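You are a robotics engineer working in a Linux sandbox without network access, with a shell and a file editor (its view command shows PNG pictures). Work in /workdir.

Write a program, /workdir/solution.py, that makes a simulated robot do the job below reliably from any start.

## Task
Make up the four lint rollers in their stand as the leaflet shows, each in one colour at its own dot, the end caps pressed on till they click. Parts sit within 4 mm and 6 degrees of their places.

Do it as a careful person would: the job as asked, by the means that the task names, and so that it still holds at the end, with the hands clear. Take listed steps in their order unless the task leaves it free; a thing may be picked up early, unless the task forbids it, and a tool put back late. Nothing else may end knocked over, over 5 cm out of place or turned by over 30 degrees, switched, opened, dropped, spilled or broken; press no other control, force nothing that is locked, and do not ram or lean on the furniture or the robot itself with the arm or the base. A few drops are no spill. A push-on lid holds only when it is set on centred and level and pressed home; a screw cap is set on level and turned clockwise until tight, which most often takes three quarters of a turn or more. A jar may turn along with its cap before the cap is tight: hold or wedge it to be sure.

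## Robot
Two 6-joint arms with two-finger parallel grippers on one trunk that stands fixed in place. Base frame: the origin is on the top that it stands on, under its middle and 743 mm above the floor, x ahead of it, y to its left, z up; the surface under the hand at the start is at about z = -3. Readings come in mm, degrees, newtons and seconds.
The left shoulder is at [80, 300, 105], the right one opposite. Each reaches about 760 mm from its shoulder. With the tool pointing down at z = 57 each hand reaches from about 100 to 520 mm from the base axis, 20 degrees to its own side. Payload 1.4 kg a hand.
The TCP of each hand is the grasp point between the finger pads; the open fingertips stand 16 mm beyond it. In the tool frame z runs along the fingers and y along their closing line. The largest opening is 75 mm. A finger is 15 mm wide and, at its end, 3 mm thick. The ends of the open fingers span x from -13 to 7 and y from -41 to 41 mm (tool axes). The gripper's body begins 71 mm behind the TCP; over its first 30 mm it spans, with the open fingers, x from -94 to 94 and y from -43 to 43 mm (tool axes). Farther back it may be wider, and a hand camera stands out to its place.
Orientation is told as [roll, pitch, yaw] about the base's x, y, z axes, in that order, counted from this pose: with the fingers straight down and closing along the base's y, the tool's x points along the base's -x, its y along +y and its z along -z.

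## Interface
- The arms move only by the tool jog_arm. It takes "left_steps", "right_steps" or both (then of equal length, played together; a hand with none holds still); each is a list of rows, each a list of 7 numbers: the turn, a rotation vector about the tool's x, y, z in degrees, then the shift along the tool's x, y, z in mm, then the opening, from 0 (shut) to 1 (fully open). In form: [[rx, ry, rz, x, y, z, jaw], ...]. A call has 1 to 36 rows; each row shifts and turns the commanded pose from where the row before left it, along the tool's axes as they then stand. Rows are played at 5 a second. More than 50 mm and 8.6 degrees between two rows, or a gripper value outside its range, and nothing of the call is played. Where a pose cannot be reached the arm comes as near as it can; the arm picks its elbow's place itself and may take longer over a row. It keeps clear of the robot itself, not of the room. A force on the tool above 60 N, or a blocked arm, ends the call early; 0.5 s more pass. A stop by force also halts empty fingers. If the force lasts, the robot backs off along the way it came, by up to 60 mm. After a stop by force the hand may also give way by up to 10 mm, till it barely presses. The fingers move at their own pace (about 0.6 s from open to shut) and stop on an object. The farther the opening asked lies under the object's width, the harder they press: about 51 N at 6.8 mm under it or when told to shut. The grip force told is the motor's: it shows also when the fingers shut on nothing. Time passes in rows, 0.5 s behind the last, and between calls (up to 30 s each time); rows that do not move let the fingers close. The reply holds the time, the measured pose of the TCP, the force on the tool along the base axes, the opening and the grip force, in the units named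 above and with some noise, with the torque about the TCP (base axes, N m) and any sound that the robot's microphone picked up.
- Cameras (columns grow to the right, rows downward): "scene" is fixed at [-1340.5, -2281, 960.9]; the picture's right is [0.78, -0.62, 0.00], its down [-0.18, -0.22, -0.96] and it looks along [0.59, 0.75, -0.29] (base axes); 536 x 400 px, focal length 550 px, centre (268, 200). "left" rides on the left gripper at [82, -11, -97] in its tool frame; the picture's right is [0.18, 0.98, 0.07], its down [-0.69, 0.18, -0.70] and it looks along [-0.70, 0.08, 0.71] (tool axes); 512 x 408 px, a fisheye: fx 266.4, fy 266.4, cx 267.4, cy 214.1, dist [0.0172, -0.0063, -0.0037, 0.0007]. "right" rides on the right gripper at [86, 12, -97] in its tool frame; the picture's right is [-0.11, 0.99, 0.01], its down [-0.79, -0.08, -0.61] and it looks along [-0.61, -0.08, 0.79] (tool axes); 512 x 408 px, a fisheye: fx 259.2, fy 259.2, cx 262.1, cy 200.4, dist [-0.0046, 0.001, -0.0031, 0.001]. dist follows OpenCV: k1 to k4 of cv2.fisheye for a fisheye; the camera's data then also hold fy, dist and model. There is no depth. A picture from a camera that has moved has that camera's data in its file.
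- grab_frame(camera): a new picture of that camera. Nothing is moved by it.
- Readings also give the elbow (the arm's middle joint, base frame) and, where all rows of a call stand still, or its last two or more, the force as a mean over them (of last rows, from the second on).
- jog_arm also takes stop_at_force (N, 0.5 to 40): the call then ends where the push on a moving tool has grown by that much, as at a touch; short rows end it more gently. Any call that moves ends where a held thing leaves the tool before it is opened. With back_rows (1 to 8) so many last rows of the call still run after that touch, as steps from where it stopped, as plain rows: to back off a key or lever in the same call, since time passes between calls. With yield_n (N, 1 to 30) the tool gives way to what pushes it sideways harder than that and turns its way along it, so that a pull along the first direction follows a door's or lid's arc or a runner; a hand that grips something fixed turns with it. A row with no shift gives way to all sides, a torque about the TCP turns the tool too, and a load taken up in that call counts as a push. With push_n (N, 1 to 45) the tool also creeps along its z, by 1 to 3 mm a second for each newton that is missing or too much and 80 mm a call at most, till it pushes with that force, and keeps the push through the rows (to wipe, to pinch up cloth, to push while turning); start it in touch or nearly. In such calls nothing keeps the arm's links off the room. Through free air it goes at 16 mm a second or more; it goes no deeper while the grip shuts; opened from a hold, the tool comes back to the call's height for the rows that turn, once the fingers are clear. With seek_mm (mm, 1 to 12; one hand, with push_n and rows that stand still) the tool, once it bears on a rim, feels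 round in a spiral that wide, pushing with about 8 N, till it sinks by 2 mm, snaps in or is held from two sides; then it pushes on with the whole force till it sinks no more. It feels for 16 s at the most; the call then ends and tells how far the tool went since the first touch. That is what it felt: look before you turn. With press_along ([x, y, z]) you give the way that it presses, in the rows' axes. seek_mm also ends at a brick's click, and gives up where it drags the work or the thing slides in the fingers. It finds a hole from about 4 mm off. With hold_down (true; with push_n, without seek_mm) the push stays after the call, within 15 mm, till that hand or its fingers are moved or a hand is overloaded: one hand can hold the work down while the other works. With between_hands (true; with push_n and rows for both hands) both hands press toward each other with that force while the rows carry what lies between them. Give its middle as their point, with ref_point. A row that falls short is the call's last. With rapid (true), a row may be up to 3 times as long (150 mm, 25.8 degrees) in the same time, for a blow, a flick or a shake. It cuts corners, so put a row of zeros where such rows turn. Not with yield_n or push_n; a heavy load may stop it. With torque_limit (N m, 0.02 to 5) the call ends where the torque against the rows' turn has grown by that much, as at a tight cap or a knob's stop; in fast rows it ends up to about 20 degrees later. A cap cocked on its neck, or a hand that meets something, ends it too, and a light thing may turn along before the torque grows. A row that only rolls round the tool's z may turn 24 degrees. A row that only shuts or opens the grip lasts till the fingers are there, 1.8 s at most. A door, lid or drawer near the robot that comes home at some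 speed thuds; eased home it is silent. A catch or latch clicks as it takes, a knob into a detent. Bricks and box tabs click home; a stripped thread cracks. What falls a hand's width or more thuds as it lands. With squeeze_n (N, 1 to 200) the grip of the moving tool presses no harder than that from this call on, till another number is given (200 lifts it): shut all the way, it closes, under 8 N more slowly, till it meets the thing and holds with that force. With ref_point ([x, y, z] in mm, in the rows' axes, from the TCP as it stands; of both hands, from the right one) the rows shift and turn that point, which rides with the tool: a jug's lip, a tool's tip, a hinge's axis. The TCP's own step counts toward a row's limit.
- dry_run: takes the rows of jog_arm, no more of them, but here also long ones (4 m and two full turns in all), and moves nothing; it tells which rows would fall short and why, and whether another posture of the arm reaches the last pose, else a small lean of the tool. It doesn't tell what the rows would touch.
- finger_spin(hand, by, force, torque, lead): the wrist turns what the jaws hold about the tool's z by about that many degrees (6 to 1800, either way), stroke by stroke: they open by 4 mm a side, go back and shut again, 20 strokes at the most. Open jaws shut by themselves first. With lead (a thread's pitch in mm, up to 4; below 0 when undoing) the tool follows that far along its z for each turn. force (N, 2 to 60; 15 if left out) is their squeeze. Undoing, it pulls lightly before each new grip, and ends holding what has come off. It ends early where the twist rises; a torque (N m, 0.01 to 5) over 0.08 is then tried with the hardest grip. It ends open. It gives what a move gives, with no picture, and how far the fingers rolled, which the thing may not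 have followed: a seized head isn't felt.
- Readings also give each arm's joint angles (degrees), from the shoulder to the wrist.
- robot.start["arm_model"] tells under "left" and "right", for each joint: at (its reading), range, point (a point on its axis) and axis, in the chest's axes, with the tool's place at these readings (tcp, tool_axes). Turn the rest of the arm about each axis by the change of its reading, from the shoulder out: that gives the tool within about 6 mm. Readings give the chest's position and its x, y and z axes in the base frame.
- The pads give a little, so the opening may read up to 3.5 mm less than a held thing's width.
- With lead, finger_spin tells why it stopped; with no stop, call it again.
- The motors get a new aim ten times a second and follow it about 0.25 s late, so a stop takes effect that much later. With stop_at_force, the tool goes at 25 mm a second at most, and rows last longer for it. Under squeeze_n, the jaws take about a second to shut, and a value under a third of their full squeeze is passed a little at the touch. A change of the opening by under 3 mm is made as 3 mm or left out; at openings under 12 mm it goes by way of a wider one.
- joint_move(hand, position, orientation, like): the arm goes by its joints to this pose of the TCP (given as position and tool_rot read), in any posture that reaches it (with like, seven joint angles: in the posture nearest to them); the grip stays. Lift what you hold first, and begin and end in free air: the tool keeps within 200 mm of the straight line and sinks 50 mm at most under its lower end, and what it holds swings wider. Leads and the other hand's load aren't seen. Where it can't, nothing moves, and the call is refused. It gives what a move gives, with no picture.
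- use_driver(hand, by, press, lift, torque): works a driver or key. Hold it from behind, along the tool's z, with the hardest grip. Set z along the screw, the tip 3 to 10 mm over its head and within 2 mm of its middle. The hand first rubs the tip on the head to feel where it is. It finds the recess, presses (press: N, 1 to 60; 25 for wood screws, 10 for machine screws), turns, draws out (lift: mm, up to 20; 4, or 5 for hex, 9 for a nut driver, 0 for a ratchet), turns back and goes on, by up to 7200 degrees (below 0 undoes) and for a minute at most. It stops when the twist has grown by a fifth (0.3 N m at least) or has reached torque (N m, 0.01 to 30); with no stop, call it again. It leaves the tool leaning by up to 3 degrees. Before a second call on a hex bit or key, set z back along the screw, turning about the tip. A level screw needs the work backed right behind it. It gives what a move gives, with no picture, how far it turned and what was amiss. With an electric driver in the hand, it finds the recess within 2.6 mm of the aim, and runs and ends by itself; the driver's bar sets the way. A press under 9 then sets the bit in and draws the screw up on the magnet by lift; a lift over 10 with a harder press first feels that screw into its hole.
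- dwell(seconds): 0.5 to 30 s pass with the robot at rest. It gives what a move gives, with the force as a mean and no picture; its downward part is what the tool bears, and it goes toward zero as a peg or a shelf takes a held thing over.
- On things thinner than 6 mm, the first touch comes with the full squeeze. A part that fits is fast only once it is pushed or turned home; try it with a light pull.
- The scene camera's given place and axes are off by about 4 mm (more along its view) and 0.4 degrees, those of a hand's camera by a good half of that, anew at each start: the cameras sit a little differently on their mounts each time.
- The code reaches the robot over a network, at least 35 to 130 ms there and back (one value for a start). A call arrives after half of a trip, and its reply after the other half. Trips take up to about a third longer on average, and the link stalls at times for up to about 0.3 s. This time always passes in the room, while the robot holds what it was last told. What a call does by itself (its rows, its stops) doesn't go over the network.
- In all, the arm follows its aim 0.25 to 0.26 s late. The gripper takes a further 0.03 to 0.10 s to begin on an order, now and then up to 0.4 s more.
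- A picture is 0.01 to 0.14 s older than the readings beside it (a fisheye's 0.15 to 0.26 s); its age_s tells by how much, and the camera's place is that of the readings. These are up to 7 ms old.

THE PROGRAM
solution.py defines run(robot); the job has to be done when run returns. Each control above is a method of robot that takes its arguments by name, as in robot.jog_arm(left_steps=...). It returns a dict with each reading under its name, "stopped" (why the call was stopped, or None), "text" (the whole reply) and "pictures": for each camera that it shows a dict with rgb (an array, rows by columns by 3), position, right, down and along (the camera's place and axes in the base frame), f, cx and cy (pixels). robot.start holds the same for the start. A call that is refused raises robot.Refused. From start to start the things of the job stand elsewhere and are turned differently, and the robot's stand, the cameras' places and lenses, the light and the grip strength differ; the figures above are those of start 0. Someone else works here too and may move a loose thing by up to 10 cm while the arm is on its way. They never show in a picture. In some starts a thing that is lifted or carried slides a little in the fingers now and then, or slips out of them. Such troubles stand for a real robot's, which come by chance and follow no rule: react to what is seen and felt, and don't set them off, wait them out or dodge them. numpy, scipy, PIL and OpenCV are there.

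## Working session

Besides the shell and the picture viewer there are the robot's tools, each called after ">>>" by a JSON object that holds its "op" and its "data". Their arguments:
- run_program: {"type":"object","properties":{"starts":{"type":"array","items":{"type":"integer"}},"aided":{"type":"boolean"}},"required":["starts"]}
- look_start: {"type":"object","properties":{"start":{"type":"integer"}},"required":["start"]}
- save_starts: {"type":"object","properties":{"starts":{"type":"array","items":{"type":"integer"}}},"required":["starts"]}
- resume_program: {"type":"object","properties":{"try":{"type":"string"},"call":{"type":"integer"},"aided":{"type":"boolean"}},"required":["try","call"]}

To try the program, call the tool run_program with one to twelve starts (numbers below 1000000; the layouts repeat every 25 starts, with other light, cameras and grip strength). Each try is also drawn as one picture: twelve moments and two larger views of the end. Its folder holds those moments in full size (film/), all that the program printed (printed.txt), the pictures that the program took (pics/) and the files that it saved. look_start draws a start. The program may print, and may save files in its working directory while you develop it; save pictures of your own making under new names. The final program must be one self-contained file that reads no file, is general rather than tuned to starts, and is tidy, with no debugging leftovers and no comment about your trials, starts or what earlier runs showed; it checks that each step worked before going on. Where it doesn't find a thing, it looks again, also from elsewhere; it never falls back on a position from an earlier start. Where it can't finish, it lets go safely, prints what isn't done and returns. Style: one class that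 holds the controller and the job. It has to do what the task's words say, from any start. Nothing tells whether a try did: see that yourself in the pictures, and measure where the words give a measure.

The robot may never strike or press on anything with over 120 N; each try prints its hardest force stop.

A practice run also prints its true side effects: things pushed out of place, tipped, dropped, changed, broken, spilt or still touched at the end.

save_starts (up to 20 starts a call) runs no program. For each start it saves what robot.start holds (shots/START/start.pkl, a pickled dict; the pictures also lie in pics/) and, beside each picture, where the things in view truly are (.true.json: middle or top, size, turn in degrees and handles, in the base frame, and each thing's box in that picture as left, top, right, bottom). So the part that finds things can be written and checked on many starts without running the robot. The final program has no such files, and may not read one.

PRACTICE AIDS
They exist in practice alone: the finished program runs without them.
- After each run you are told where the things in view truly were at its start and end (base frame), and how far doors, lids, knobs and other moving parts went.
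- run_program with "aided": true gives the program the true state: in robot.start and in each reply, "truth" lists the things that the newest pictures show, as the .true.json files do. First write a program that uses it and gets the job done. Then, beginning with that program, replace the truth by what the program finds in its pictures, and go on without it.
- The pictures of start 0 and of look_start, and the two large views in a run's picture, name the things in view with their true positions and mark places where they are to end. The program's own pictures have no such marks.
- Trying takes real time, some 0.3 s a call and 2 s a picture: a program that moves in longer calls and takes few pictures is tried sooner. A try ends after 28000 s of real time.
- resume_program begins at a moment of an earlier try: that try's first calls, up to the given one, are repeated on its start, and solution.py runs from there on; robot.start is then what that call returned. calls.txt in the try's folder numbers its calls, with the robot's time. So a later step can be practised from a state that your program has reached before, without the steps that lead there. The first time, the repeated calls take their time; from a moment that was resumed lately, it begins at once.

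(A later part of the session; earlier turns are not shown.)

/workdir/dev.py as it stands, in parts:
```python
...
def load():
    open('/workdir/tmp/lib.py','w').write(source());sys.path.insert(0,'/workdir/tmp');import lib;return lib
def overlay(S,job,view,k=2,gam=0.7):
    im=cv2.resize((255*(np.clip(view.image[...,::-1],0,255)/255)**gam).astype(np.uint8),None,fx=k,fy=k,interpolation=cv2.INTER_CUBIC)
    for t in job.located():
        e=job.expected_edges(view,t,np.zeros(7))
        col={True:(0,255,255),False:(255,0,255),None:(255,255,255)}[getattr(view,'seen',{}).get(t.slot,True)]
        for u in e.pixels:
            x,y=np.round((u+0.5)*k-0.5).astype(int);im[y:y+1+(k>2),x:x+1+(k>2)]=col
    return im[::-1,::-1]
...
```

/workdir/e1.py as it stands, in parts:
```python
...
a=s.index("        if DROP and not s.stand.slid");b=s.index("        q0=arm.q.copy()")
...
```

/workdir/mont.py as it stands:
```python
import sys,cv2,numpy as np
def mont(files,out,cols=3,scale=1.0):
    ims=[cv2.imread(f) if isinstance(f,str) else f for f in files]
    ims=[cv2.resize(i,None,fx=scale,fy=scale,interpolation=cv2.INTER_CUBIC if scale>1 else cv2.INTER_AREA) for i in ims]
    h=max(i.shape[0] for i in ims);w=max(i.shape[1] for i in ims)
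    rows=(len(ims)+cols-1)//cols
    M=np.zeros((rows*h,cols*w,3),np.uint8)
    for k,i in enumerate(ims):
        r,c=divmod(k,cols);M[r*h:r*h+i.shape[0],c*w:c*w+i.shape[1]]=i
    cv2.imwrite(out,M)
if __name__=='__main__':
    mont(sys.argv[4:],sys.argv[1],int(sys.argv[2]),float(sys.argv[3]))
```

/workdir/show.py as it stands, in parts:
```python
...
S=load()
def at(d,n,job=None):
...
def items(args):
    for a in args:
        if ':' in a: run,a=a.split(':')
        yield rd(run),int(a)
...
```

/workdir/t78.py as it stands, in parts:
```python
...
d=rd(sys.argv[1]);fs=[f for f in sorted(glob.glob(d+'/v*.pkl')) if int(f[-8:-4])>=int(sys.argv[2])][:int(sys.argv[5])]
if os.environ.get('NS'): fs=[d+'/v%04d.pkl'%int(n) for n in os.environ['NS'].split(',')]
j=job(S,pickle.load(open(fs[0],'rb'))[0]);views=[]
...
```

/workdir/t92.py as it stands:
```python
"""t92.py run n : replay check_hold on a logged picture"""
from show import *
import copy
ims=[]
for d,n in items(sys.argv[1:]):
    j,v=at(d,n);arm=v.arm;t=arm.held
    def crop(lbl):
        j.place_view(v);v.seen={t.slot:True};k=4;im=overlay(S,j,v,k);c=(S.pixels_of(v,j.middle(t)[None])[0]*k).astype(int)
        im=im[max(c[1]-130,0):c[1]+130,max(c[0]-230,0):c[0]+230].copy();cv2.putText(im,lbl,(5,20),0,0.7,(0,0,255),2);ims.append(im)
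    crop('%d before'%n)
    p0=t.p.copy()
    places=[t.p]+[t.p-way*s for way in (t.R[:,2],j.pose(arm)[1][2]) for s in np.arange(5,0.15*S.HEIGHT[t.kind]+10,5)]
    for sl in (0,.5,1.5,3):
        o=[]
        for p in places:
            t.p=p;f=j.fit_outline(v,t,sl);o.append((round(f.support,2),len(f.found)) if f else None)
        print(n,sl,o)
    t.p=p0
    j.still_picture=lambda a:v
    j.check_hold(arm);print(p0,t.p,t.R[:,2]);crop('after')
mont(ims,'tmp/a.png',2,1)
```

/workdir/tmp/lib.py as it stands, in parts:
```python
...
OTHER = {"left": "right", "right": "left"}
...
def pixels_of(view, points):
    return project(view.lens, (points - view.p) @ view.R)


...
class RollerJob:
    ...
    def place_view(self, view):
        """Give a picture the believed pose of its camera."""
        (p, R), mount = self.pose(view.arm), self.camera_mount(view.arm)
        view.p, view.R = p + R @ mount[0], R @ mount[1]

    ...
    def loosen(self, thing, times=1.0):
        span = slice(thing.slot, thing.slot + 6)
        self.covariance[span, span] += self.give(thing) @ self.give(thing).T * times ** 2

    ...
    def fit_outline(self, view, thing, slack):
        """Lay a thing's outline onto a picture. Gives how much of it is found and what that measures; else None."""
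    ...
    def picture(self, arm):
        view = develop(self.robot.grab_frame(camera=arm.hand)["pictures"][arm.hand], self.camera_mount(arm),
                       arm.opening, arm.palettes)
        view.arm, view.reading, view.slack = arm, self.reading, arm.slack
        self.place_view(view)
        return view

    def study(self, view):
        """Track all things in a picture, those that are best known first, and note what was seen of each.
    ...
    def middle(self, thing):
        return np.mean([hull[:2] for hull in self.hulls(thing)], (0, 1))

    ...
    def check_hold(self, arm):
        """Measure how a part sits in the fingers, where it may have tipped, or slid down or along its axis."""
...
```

View /workdir/tmp/a.png

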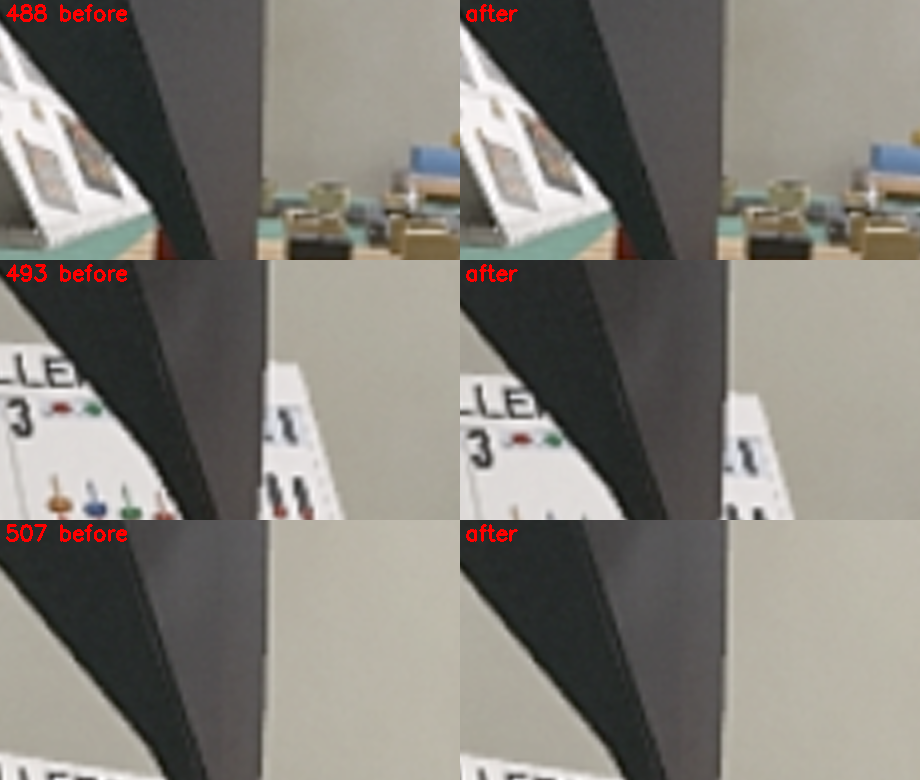

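```bash
cd /workdir && grep -n -A14 'def overlay' dev.py; sed -i 's/c=(S.pixels_of(v,j.middle(t)\[None\])\[0\]\*k).astype(int)/c=(np.array(im.shape[1::-1])-S.pixels_of(v,j.middle(t)[None])[0]*k).astype(int)/; s/round(f.support,2)/round(float(f.support),2)/' t92.py; OMP_NUM_THREADS=1 timeout 200 python t92.py 032_30:488 493 507 >/dev/null; cat src/b_vision.py
```

```text
6:def overlay(S,job,view,k=2,gam=0.7):
7-    im=cv2.resize((255*(np.clip(view.image[...,::-1],0,255)/255)**gam).astype(np.uint8),None,fx=k,fy=k,interpolation=cv2.INTER_CUBIC)
8-    for t in job.located():
9-        e=job.expected_edges(view,t,np.zeros(7))
10-        col={True:(0,255,255),False:(255,0,255),None:(255,255,255)}[getattr(view,'seen',{}).get(t.slot,True)]
11-        for u in e.pixels:
12-            x,y=np.round((u+0.5)*k-0.5).astype(int);im[y:y+1+(k>2),x:x+1+(k>2)]=col
13-    return im[::-1,::-1]
14-def compare(S,job,truth):
15-    out=[]
16-    for t in truth:
17-        n=t['name'].split();kind={'stand':'stand','handle':'handle','ring':'ring','core':'core','refill':'refill','cap':'cap'}[n[-1]]
18-        c=[x for x in job.located() if x.kind==kind and (n[0] not in S.COLOURS or x.colour==n[0])]
19-        if not c: out.append((t['name'],np.full(3,999.)));continue
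20-        d=[job.pose(x)[0]+job.pose(x)[1][:,2]*job.scale*S.HEIGHT['socket' if kind=='stand' else kind]/2-t['centre'] for x in c]
# ---------------------------------------------------------------------------------------------------- pictures

# How much it counts if a thing of one tint (rows) shows another (columns), as it may in gloss, shade or cast light.
LIKENESS = np.array([[1, 0.25, 0, 0, 0, 0, 0], [0, 1, 0, 0, 0, 0, 0], [0, 0, 1, 0, 0, 0, 0],
                     [0.5, 0, 0.5, 1, 0.4, 0, 0], [0.5, 0, 0.6, 0.5, 1, 0, 0], [0.4, 0.6, 0.4, 0, 0, 1, 0],
                     [0.5, 0.4, 0, 0, 0, 0, 1]])
DISC_MIDDLE = np.mgrid[-0.55:0.56:0.05, -0.55:0.56:0.05].T
CELL = 2.0
BENCH_GRID = np.stack(np.meshgrid(np.arange(-70, 780, CELL), np.arange(-800, 640, CELL), [0.0], indexing="ij"),
                      -1)[:, :, 0].astype(np.float32)


def lens_stretch(lens, angle):
    k, square = lens["dist"], angle * angle
    return 1 + square * (k[0] + square * (k[1] + square * (k[2] + square * k[3])))


def project(lens, points):
    """Fisheye pixels of points that are given in the camera's frame."""
    out = np.hypot(points[..., 0], points[..., 1]) + 1e-9
    angle = np.minimum(np.arctan2(out, points[..., 2]), 1.4)
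    stretch = angle * lens_stretch(lens, angle) / out
    return points[..., :2] * stretch[..., None] * [lens["f"], lens["fy"]] + [lens["cx"], lens["cy"]]


def pixel_rays(lens, pixels):
    flat = (np.asarray(pixels, float) - [lens["cx"], lens["cy"]]) / [lens["f"], lens["fy"]]
    angle = out = length(flat)[..., None] + 1e-9
    for _ in range(10):
        angle = out / lens_stretch(lens, angle)
    return np.concatenate([flat * np.sin(angle) / out, np.cos(angle)], -1)


def pixels_of(view, points):
    return project(view.lens, (points - view.p) @ view.R)


def on_level(view, pixels, height):
    """Where the rays through these pixels meet the level plane at this height."""
    rays = pixel_rays(view.lens, pixels) @ view.R.T
    return view.p + rays * ((height - view.p[2]) / np.minimum(rays[..., 2:], -0.01))


def sample(image, pixels, interpolation=cv2.INTER_LINEAR):
    """The image's values at a row or a grid of pixels; zero outside of it."""
    grid = np.asarray(pixels, np.float32)
    values = cv2.remap(image, grid.reshape(-1, grid.shape[-2], 2), None, interpolation)
    return values.reshape(grid.shape[:-1] + image.shape[2:])


def develop(picture, mount, opening, palettes):
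    """Balance a picture on the grey of the fingers, name each pixel's tint and mark where the room is seen.

    A palette holds a picture's colour cast and the bench's tone; those of earlier pictures steady this one's.
    In gloss or shade a colour is hard to tell from wood or the bench: the paints count it, the tints don't.
    """
    image = picture["rgb"].astype(np.float32)
    gripper = np.zeros(image.shape[:2], np.uint8)
    for corners in gripper_pieces(opening):
        for face in corners[ConvexHull(corners).simplices]:
            border = np.linspace(face, np.roll(face, -1, 0), 8, axis=1).reshape(-1, 3)
            cv2.fillPoly(gripper, [project(picture, (border - mount[0]) @ mount[1]).round().astype(np.int32)], 1)
    rows, columns = np.indices(gripper.shape)
    radius = np.hypot(columns - picture["cx"], rows - picture["cy"]).astype(int)
    brightness = np.bincount(radius.ravel(), image.mean(2).ravel()) / np.maximum(np.bincount(radius.ravel()), 1)
    lit = radius < np.flatnonzero(brightness > 0.3 * brightness[200:240].mean())[-1] - 5
    lit[:3] = lit[-3:] = lit[:, :3] = lit[:, -3:] = False
    smooth = cv2.GaussianBlur(image, (0, 0), 0.9)
    fingers = smooth[(cv2.erode(gripper, np.ones((21, 21))) > 0) & lit]
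    palette = Record(cast=np.median((fingers + 1) / (fingers.mean(1, keepdims=True) + 1), 0))
    cast = np.median([each.cast for each in palettes + [palette]], 0)
    tone = np.log(smooth / cast + 4)
    warm, cold = tone[..., 0] - tone[..., 1], tone[..., 2] - tone[..., 1]
    room = lit & (cv2.dilate(gripper, np.ones((13, 13))) == 0)
    likely = room & (warm < -0.16) & (warm + cold > -0.8) & (cold < 0.15)
    palette.bench = np.vstack([np.column_stack([warm[likely], cold[likely]])[::1000], [-0.28, -0.07]])
    bench = np.median(np.vstack([each.bench for each in palettes + [palette]]), 0)
    hue = np.degrees(np.arctan2(-cold, warm))
    vivid = length(np.diff(np.sqrt(smooth / cast + 3), axis=2))
    vivid /= np.clip(np.median(vivid[likely]), 0.9, 1.7) if likely.sum() > 3000 else 1.2
    tints = np.zeros(gripper.shape, np.uint8)
    for tint, where in (("bench", warm * bench[0] + cold * bench[1] > 0.55 * bench @ bench),
                        ("wood", warm - cold > 0.3),
                        ("red", (np.abs(hue) <= 38) & ((warm > 0.45) | (vivid > 1.9))),
                        ("orange", (hue > 38) & (warm > 0.3) & (warm - cold > 0.88)),
                        ("green", (hue > 110) & (hue < 170) & (vivid > 1.65)),
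                        ("green", (warm < -0.3) & (cold < -0.22) & (warm + cold < min(bench.sum() - 0.36, -0.78))),
                        ("blue", (hue < -100) & (hue > -170) & ((cold > 0.3) | (vivid > 1.6)))):
        tints[where] = TINTS.index(tint)
    paints = tints.copy()
    for tint, where in (("orange", (tints == TINTS.index("wood")) & (vivid > 1.5)),
                        ("green", (hue > 110) & (cold * bench[0] - warm * bench[1] > 0.14 * length(bench))),
                        ("blue", (hue < -100) & (cold > 0.21))):
        paints[where] = TINTS.index(tint)
    lens = {key: picture[key] for key in ("f", "fy", "cx", "cy", "dist")}
    return Record(lens=lens, image=image / cast, tints=tints, paints=paints, vivid=vivid, lit=lit.astype(np.uint8),
                  room=room.astype(np.uint8), dark=float(np.median(fingers)), palette=palette)


def edge_candidates(view, edge, reach):
    """For each outline point, the offsets along its normal of the likeliest edges, and how good they are."""
    steps = np.arange(-reach - 3, reach + 3.1, 0.5)
    line = edge.pixels[:, None] + steps[:, None] * edge.normals[:, None]
    along = edge.normals[:, None, ::-1] * [1, -1]
    colours = cv2.blur(sum(sample(view.image, line + k * along) for k in (-1.2, 0, 1.2)) / 3, (3, 1))
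    change = np.roll(colours, -2, 1) - np.roll(colours, 2, 1)
    slope = length(change - 0.55 * change.mean(2, keepdims=True))
    contrast = slope / (colours.mean(2) + 12)
    own = LIKENESS[edge.tints[:, None], sample(view.paints, line, cv2.INTER_NEAREST)]
    inside = np.maximum(np.roll(own, 4, 1), np.roll(own, 6, 1))
    outside = np.minimum(np.roll(own, -4, 1), np.roll(own, -5, 1)) == 1
    vivid = sample(view.vivid, line)
    doubt = np.where(edge.tints[:, None] == TINTS.index("grey"), np.where(edge.creases, 1.0, 0.7)[:, None],
                     np.roll(vivid, -5, 1) < 0.75 * np.roll(vivid, 5, 1))
    before, after = np.roll(slope, 1, 1), np.roll(slope, -1, 1)
    peak = (slope >= before) & (slope > after) & (contrast > 0.05) & (np.abs(steps) <= reach)
    merit = peak * inside * np.where(outside, doubt, 1) * contrast / (contrast + 0.12)
    offsets = steps + 0.25 * (after - before) / np.maximum(2 * slope - before - after, 1e-6)
    best = np.argsort(-merit, 1)[:, :4]
    merit = np.take_along_axis(merit, best, 1)
    return np.where(merit > 0, np.take_along_axis(offsets, best, 1), 0), merit


def own_paint(view, edge, offsets=0):
    """Which points of an outline, moved outward by the offsets, have the thing's own paint just inside."""
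    inward = np.subtract(offsets, [[1.5], [3]])[..., None] * edge.normals
    return (sample(view.paints, edge.pixels + inward, cv2.INTER_NEAREST) == edge.tints).any(0)


def match_edges(jacobian, offsets, merit, starts, widths):
    """The change, in standard deviations, that lays the outline best onto the edges, and each point's edge."""
    change = starts
    for width in widths:
        miss = offsets - (change @ jacobian.T)[..., None]
        fit = merit * np.exp(-0.5 * (miss / width) ** 2)
        weights = fit.max(2)
        chosen = offsets[np.arange(len(offsets)), fit.argmax(2)]
        weighted = jacobian.T * (4 * weights / width ** 2)[:, None]
        change = np.linalg.solve(weighted @ jacobian + np.eye(starts.shape[1]), weighted @ chosen[..., None])[..., 0]
    best = np.argmax(weights.sum(1) - 0.1 * np.sum(change ** 2, 1))
    return change[best], chosen[best], weights[best]


def shows_hole(view, pixels):
    """Whether a grid of pixels on a part's face has a dark spot that is enclosed on all sides."""
    brightness = sample(cv2.GaussianBlur(view.image.max(2), (0, 0), 0.8), pixels)
    sides = [np.rot90(np.maximum.accumulate(np.rot90(brightness, k)), -k) for k in range(4)]
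    return (brightness < 0.7 * np.min(sides, 0)).any()


def round_blobs(view):
    """The whole, roundish patches of each colour in a picture."""
    blobs = []
    inner = cv2.erode(view.room, np.ones((5, 5)))
    for colour in COLOURS:
        mask = cv2.morphologyEx((view.paints == TINTS.index(colour)).astype(np.uint8), cv2.MORPH_OPEN, np.ones((3, 3)))
        for border in cv2.findContours(mask, cv2.RETR_EXTERNAL, cv2.CHAIN_APPROX_NONE)[0]:
            pixels = border[:, 0]
            if cv2.contourArea(border) < 40 or not inner[pixels[:, 1], pixels[:, 0]].all():
                continue
            centre, axes, angle = cv2.fitEllipse(border)
            shape = turn(2, angle)[:2, :2] * axes / 2
            if min(axes) < 0.35 * max(axes) or np.std(length((pixels - centre) @ np.linalg.inv(shape).T)) > 0.075:
                continue
            blobs.append(Record(view=view, colour=colour, centre=np.array(centre), border=pixels,
                                holed=shows_hole(view, DISC_MIDDLE @ shape.T + centre)))
    return blobs


def name_blob(blob, bench):
    """Which kind of part a blob is, judged by its size on the bench, and where its middle lies; else None."""
    for kind in ["ring"] if blob.holed else ["cap", "dot"]:
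        height = bench + PROFILES[kind][:, 1].mean()
        middle = on_level(blob.view, blob.centre, height)
        sight = unit(middle - blob.view.p)
        width = np.ptp(on_level(blob.view, blob.border, height) @ unit(np.cross(sight, Z)))
        if sight[2] < -0.42 and 0.72 < width / (2 * RADIUS[kind]) < 1.3:
            return kind, middle
    return None


def gather_blobs(blobs, bench, tolerance):
    """For each kind and colour, the groups of blobs that the pictures place alike, the best attested first."""
    sightings, groups = {}, {}
    for blob in blobs:
        named = name_blob(blob, bench)
        if named:
            sightings.setdefault((named[0], blob.colour), []).append((blob, named[1]))
    for key, seen in sightings.items():
        places = np.array([place for _, place in seen])
        votes = np.array([unit(place - blob.view.p)[2] ** 2 for blob, place in seen])
        near, groups[key] = length(places[:, None] - places) < tolerance, []
        while votes.any() and len(groups[key]) < 5:
            members = np.flatnonzero(near[np.argmax(near @ votes)] & (votes > 0))
            groups[key].append(Record(blobs=[seen[i][0] for i in members], place=np.median(places[members], 0)))
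            votes[members] = 0
    return groups


def row_of_dots(groups):
    """The four dots, in the order of the colours, that stand in the most even row of the right length; else None."""
    rows = []
    for choice in product(*[groups.get(("dot", colour), []) for colour in COLOURS]):
        dots = np.array([group.place for group in choice])
        steps = np.diff(dots[np.argsort(dots @ (dots[1] - dots[0]))], axis=0)
        unevenness = length(steps - steps.mean(0)).max()
        if unevenness < 8 and abs(length(steps.mean(0)) / SOCKET_PITCH - 1) < 0.2:
            rows.append((unevenness, dots))
    return min(rows, key=lambda row: row[0])[1] if rows else None


def plan_view(view, height):
    """Pixels of the bench grid raised to this height, and where the picture shows them well."""
    points = BENCH_GRID + np.float32(Z * height - view.p)
    pixels = project(view.lens, points @ view.R.astype(np.float32)).astype(np.float32)
    steep = view.p[2] - height > 0.27 * length(points)
    return pixels, (sample(view.room, pixels, cv2.INTER_NEAREST) > 0) & steep


def on_map(cells, points):
    """The values that a map of the bench has under some points."""
    return sample(cells, (points - BENCH_GRID[0, 0])[..., 1::-1] / CELL)


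def tint_shares(views, height):
    """For each cell at this height, the share of the pictures that show each tint there, and how many show it."""
    counts = np.zeros((len(TINTS),) + BENCH_GRID.shape[:2], np.float32)
    for view in views:
        pixels, seen = plan_view(view, height)
        counts += (sample(view.tints, pixels, cv2.INTER_NEAREST) == np.arange(len(TINTS))[:, None, None]) & seen
    total = counts.sum(0)
    return dict(zip(TINTS, counts / np.maximum(total, 1))), total


def peaks(score, least):
    """The cells at which a map of the bench has peaks of at least this height, the highest first."""
    cells = map(tuple, np.argwhere((score > least) & (score == cv2.dilate(score, np.ones((15, 15))))))
    return sorted(cells, key=lambda cell: -score[cell])


def tumbled_pose(views, thing, start, bench, scale, random):
    """Middle and axis of a coloured part that may lie any way near a start: it fills its paint in all the pictures."""
    profile = PROFILES[thing.kind] - [0, HEIGHT[thing.kind] / 2]
    heights = np.linspace(*np.sort(profile[:, 1])[[0, -1]], 2 + int(HEIGHT[thing.kind] / 30))
    radii = np.where(heights > GRIP_LENGTH - HEIGHT[thing.kind] / 2, ROD_RADIUS, RADIUS[thing.kind] - 1)
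    spokes = turn(2, np.arange(0, 360, 18 if len(heights) == 2 else 60)) @ X
    points = np.vstack([spokes * (radius + grown) + Z * (height + grown * np.sign(height)) for grown in (-1, 4)
                        for radius, height in zip(radii, heights)]) * scale
    weights = np.repeat([2, -1], len(points) // 2) / len(points)
    masks = [cv2.GaussianBlur(np.where(view.room, view.paints == TINTS.index(thing.colour), 0.5), (0, 0), 1)
             for view in views]
    poses = random.normal([*start, 0, 0, 0], [0, 0, 0, 1, 1, 1], (60, 6))
    for spread in np.geomspace(1, 0.04, 16):
        steps = spread * np.repeat([10 + heights[-1] / 4, 0.25], 3)
        trials = np.concatenate([poses, *random.normal(poses, steps, (600 // len(poses), *poses.shape))])
        trials[:, 3:] = axes = unit(trials[:, 3:])
        across = unit(np.cross(axes, Z))
        bodies = points @ np.stack([across, np.cross(axes, across), axes], 1)
        trials[:, 2] = np.maximum(trials[:, 2], bench - bodies[:, weights > 0, 2].min(1))
        fills = [sample(mask, pixels_of(view, bodies + trials[:, None, :3])) for view, mask in zip(views, masks)]
        score = (np.mean(fills, 0) @ weights - trials[:, 2] / 400).reshape(-1, len(poses))
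        best = score.argmax(0) * len(poses) + np.arange(len(poses))
        poses = trials[best[np.argsort(-score.max(0))][:int(100 * spread)]]
    return poses[0, :3], poses[0, 3:]


def lying_handle(share, scale):
    """Foot and direction of the patch that is most like a handle in a map of one colour's share; else None."""
    feet = BENCH_GRID[(cv2.blur(share, (5, 5)) > 0.4) & (np.indices(share.shape).sum(0) % 2 == 0)][:3000, None]
    frames, score = turn(2, np.arange(0, 360, 1.5)), np.zeros((len(feet), 1))
    if not len(feet):
        return None
    probes = [(-6, 0, -2), (HEIGHT["handle"] + 6, 0, -2)]
    for along in np.linspace(4, HEIGHT["handle"] - 4, 18):
        radius = RADIUS["handle"] if along < GRIP_LENGTH else ROD_RADIUS
        probes += [(along, side * (radius - 4.5 * weight), weight) for side in (1, -1) for weight in (1, -1)]
    for along, across, weight in probes:
        cells = (feet + frames @ [along, across, 0] * scale - BENCH_GRID[0, 0])[..., 1::-1] / CELL
        score = score + weight / 36 * sample(share, cells)
    foot, heading = np.unravel_index(score.argmax(), score.shape)
    return (feet[foot, 0].astype(float), frames[heading, :, 0]) if score.max() > 0.35 else None


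def upright_tubes(views, bench, scale):
    """Likely places of upright cores and refills, best first: their rims coincide when seen at their own height."""
    top = bench + HEIGHT["core"] * scale
    slopes, count = np.zeros((2,) + BENCH_GRID.shape[:2], np.float32), 0
    for view in views:
        pixels, seen = plan_view(view, top)
        slope = np.array(np.gradient(sample(np.log(view.image.mean(2) + 8), pixels)))
        slopes += seen * slope / (np.hypot(*slope) + 0.06)
        count = count + seen
    slopes /= count + 0.7
    grey = np.min([cv2.blur(np.where(seen > 0, shares["grey"], 0.8).astype(np.float32), (9, 9))
                   for shares, seen in (tint_shares(views, height) for height in (top - 5, (top + bench) / 2))], 0)
    offsets = np.mgrid[-15:16, -15:16] * CELL
    distance = np.hypot(*offsets) + 1e-9

    def rim(radius):
        band = np.exp(-0.5 * ((distance - radius * scale) / 1.3) ** 2)
        return sum(cv2.filter2D(slopes[i], -1, band * offsets[i] / distance / band.sum()) for i in (0, 1))

    scores = {"core": rim(PROFILES["core"][0, 0]), "refill": (rim(PROFILES["refill"][0, 0] - 0.7)
                                                                - rim(RADIUS["refill"] + 0.7)) / 1.5}
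    found = []
    for kind, score in scores.items():
        score = score * (grey > 0.75)
        found += [(score[cell], kind, BENCH_GRID[cell] + Z * bench) for cell in peaks(score, 0.15)]
    return [(kind, place) for _, kind, place in sorted(found, key=lambda entry: -entry[0])]


def lying_tubes(views, kind, bench, scale):
    """Likely feet and directions of a core or refill that has fallen over, best first: grey patches of its size."""
    radius, half = RADIUS[kind] * scale, HEIGHT[kind] * scale / 2
    shares, seen = tint_shares(views, bench + radius)
    grey = np.where(seen > 0, shares["grey"] ** 2, 0.5).astype(np.float32)
    frames, scores = turn(2, np.arange(0, 180, 6)), []
    for frame in frames:
        along, across = np.abs(np.tensordot(frame[:2, :2].T, np.mgrid[-35:36, -35:36] * CELL, 1))
        outside = np.maximum(along - half, across - radius)
        body, border = outside < 0, np.abs(outside - 6) < 4
        scores.append(cv2.filter2D(grey, -1, body / body.sum() - border / border.sum()))
    score, heading = np.max(scores, 0), np.argmax(scores, 0)
    return [(BENCH_GRID[cell] + Z * (bench + radius) - half * frames[heading[cell], :, 0], frames[heading[cell], :, 0])
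            for cell in peaks(score, 0.3)[:6]]


def leaflet_boxes(views, bench, tubes):
    """Boxes round the leaflets that lean back behind the work, from the straight edges where they meet the bench."""
    paper, bare = np.zeros((2,) + BENCH_GRID.shape[:2])
    for view in views:
        pixels, seen = plan_view(view, bench)
        free = np.ones_like(view.room)
        for tube in tubes:
            rims = [tube + turn(2, np.arange(0, 360, 30)) @ [28, 0, height] for height in (0, 55, 110)]
            cv2.fillConvexPoly(free, cv2.convexHull(pixels_of(view, np.vstack(rims)).astype(np.int32)), 0)
        seen &= sample(free, pixels, cv2.INTER_NEAREST) > 0
        tints = sample(view.tints, pixels, cv2.INTER_NEAREST)
        paper += seen & (tints == TINTS.index("grey")) & (sample(view.image.mean(2), pixels) > 2 * view.dark)
        bare += seen & (tints == TINTS.index("bench"))
    bare, paper = bare > 0.25 * paper, paper > 4 * bare
    front = BENCH_GRID[paper & np.roll(paper, -3, 0) & ~np.roll(paper, 1, 0) & np.roll(bare, 4, 0)].astype(float)
    front = front[front[:, 0] > 330]
    boxes = []
    while len(front) > 25:
        normals = turn(2, np.arange(-35, 35.1, 0.5)) @ X
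        depths = (normals @ front.T / 2).astype(int) + 400
        votes = np.array([np.convolve(np.bincount(row, minlength=1200), np.ones(3), "same") for row in depths])
        i, depth = np.unravel_index(votes.argmax(), votes.shape)
        if votes[i, depth] < 25:
            break
        normal, along = normals[i], np.cross(Z, normals[i])
        on_line = front[np.abs(depths[i] - depth) <= 1]
        front = front[np.abs(depths[i] - depth) > 5]
        origin = normal * np.mean(on_line @ normal)
        spots = np.arange(-900, 700, 4.0)
        behind = origin + 12 * normal + spots[:, None] * along
        gaps = spots[on_map(cv2.blur(bare.astype(np.float32), (5, 5)), behind) > 0.6]
        gaps = np.r_[spots[0], gaps, spots[-1]]
        for k in np.flatnonzero(np.histogram(on_line @ along, gaps)[0] >= 12):
            R = np.column_stack([normal, along, Z]) @ turn(1, 31)
            half = np.array([60, (gaps[k + 1] - gaps[k]) / 2, 175])
            boxes.append((origin + Z * bench + along * (gaps[k] + half[1]) + R @ (half * [1, 0, 1]), R, half))
    return boxes
```

View /workdir/tmp/a.png

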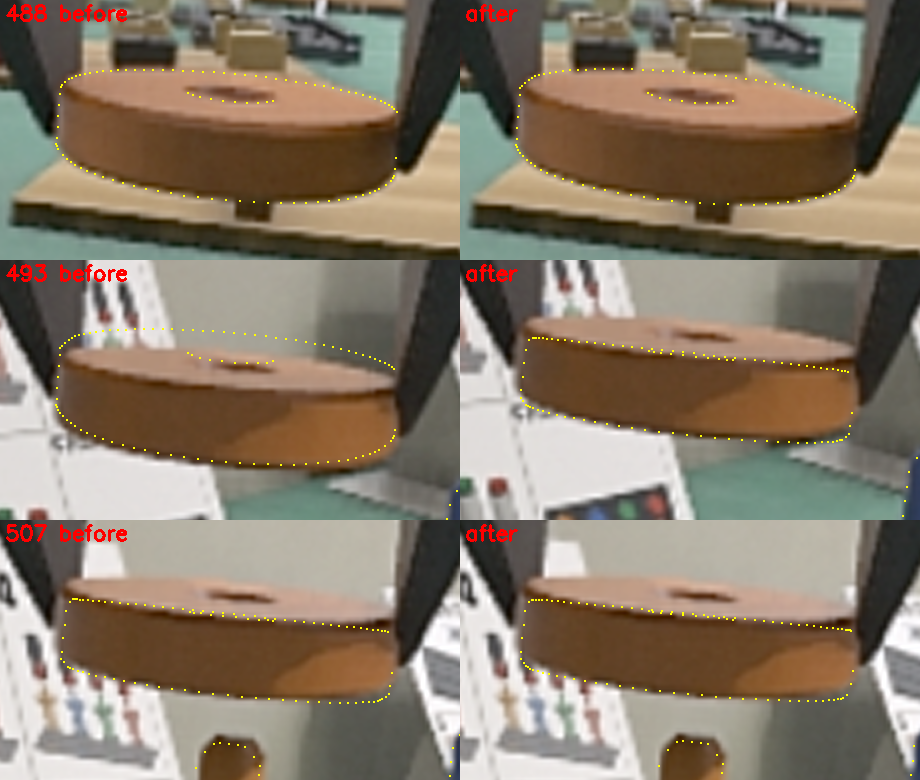

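```bash
cd /workdir && cat > t93.py <<'EOF'
"""t93.py run:side own : loosen the hold, look from the side, then with the own camera"""
from show import *
it=list(items(sys.argv[1:]));ims=[]
for (d,n),(_,m) in zip(it[::2],it[1::2]):
    j,v=at(d,n);arm=j.arms[S.OTHER[v.arm.hand]];t=arm.held
    st,h,pic=pickle.load(open(d+'/v%04d.pkl'%m,'rb'));j.robot=S.Record(grab_frame=lambda camera:{'pictures':{camera:pic}});w=j.picture(arm)
    def crop(v,lbl):
        j.place_view(v);k=4;im=overlay(S,j,v,k);c=(np.array(im.shape[1::-1])-S.pixels_of(v,j.middle(t)[None])[0]*k).astype(int)
        im=im[max(c[1]-130,0):c[1]+130,max(c[0]-230,0):c[0]+230].copy();cv2.putText(im,lbl,(5,20),0,0.7,(0,0,255),2);ims.append(im)
    print(t.p,t.R[:,2]);j.loosen(t,3);f=j.fit_outline(v,t,.3);print(f and (f.support,f.share,f.count));j.study(v);print(v.seen[t.slot],t.p,t.R[:,2]);crop(v,str(n));j.study(w);print(w.seen[t.slot],t.p,t.R[:,2]);crop(w,str(m))
    j.still_picture=lambda a:w
    for i in range(3): j.check_hold(arm);print('  hold',t.p,t.R[:,2])
    crop(w,'held')
mont(ims,'tmp/a.png',3,1)
EOF
OMP_NUM_THREADS=1 timeout 200 python t93.py 032_30:497 496 510 509 519 518 554 553; cat t83.py
```

```text
[ 6.93  0.11 23.38] [-0.81 -0.01 -0.59]
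(np.float64(0.9387755102040817), 0.9074074074074074, np.int64(46))
True [ 7.82 -0.14 18.49] [-0.73  0.01 -0.69]
True [ 7.49  0.05 17.94] [-0.73  0.   -0.68]
  hold [ 7.51  0.04 17.75] [-0.73  0.   -0.68]
  hold [ 7.58  0.02 17.62] [-0.73  0.   -0.68]
  hold [ 7.6   0.01 17.56] [-0.73  0.   -0.68]
[ 7.14  0.2  23.04] [-0.81  0.01 -0.59]
(np.float64(0.9743589743589743), 0.8478260869565217, np.int64(38))
True [ 8.15  0.39 17.95] [-0.71  0.   -0.7 ]
True [ 7.6  -0.03 17.69] [-0.73  0.   -0.69]
  hold [ 7.49 -0.06 17.7 ] [-0.73  0.   -0.68]
  hold [ 7.43 -0.06 17.79] [-0.73  0.   -0.68]
  hold [ 7.41 -0.05 17.8 ] [-0.73  0.   -0.68]
[ 6.94  0.24 23.31] [-0.81  0.01 -0.59]
(np.float64(1.0), 0.8490566037735849, np.int64(45))
True [ 7.82  0.38 17.64] [-0.74  0.   -0.67]
True [ 7.56  0.03 17.83] [-0.73  0.   -0.68]
  hold [ 7.54 -0.01 17.67] [-0.73  0.01 -0.68]
  hold [ 7.6  -0.02 17.57] [-0.73  0.01 -0.68]
  hold [ 7.62 -0.03 17.51] [-0.73  0.01 -0.68]
[ 4.97  1.1  26.04] [-0.8   0.02 -0.6 ]
(np.float64(1.0), 0.8571428571428571, np.int64(48))
True [ 8.21  0.99 17.72] [-0.72  0.01 -0.7 ]
True [ 7.55 -0.   17.77] [-0.72  0.01 -0.69]
  hold [ 7.5  -0.04 17.63] [-0.73  0.   -0.68]
  hold [ 7.49 -0.04 17.64] [-0.73  0.   -0.68]
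  hold [ 7.49 -0.04 17.64] [-0.73  0.   -0.68]
from show import *
for d,n in items(sys.argv[2:]):
    j,v=at(d,n);j.study(v);arm=v.arm;seat=j.seat('core',sys.argv[1])
    old=j.rate
    def rate(arm,p,R,opening,near):
        m,q=old(arm,p,R,opening,near);room=S.joint_room(arm,q).min(-1);i=np.unravel_index(room.argmax(),room.shape)
        gap=j.clearance(arm,q[i],S.gripper_balls(opening,arm.mount[0]),j.surroundings(arm,near,[]),True)
        print(m.max().round(1),room.max().round(1),gap.round(),q[i][3].round());return m,q
    j.rate=rate;print(arm.held.p,arm.held.R[:,2],j.seat_pose(seat)[0],j.seat_pose(seat)[1][:,2]);j.placing_as_held(arm,seat)
```

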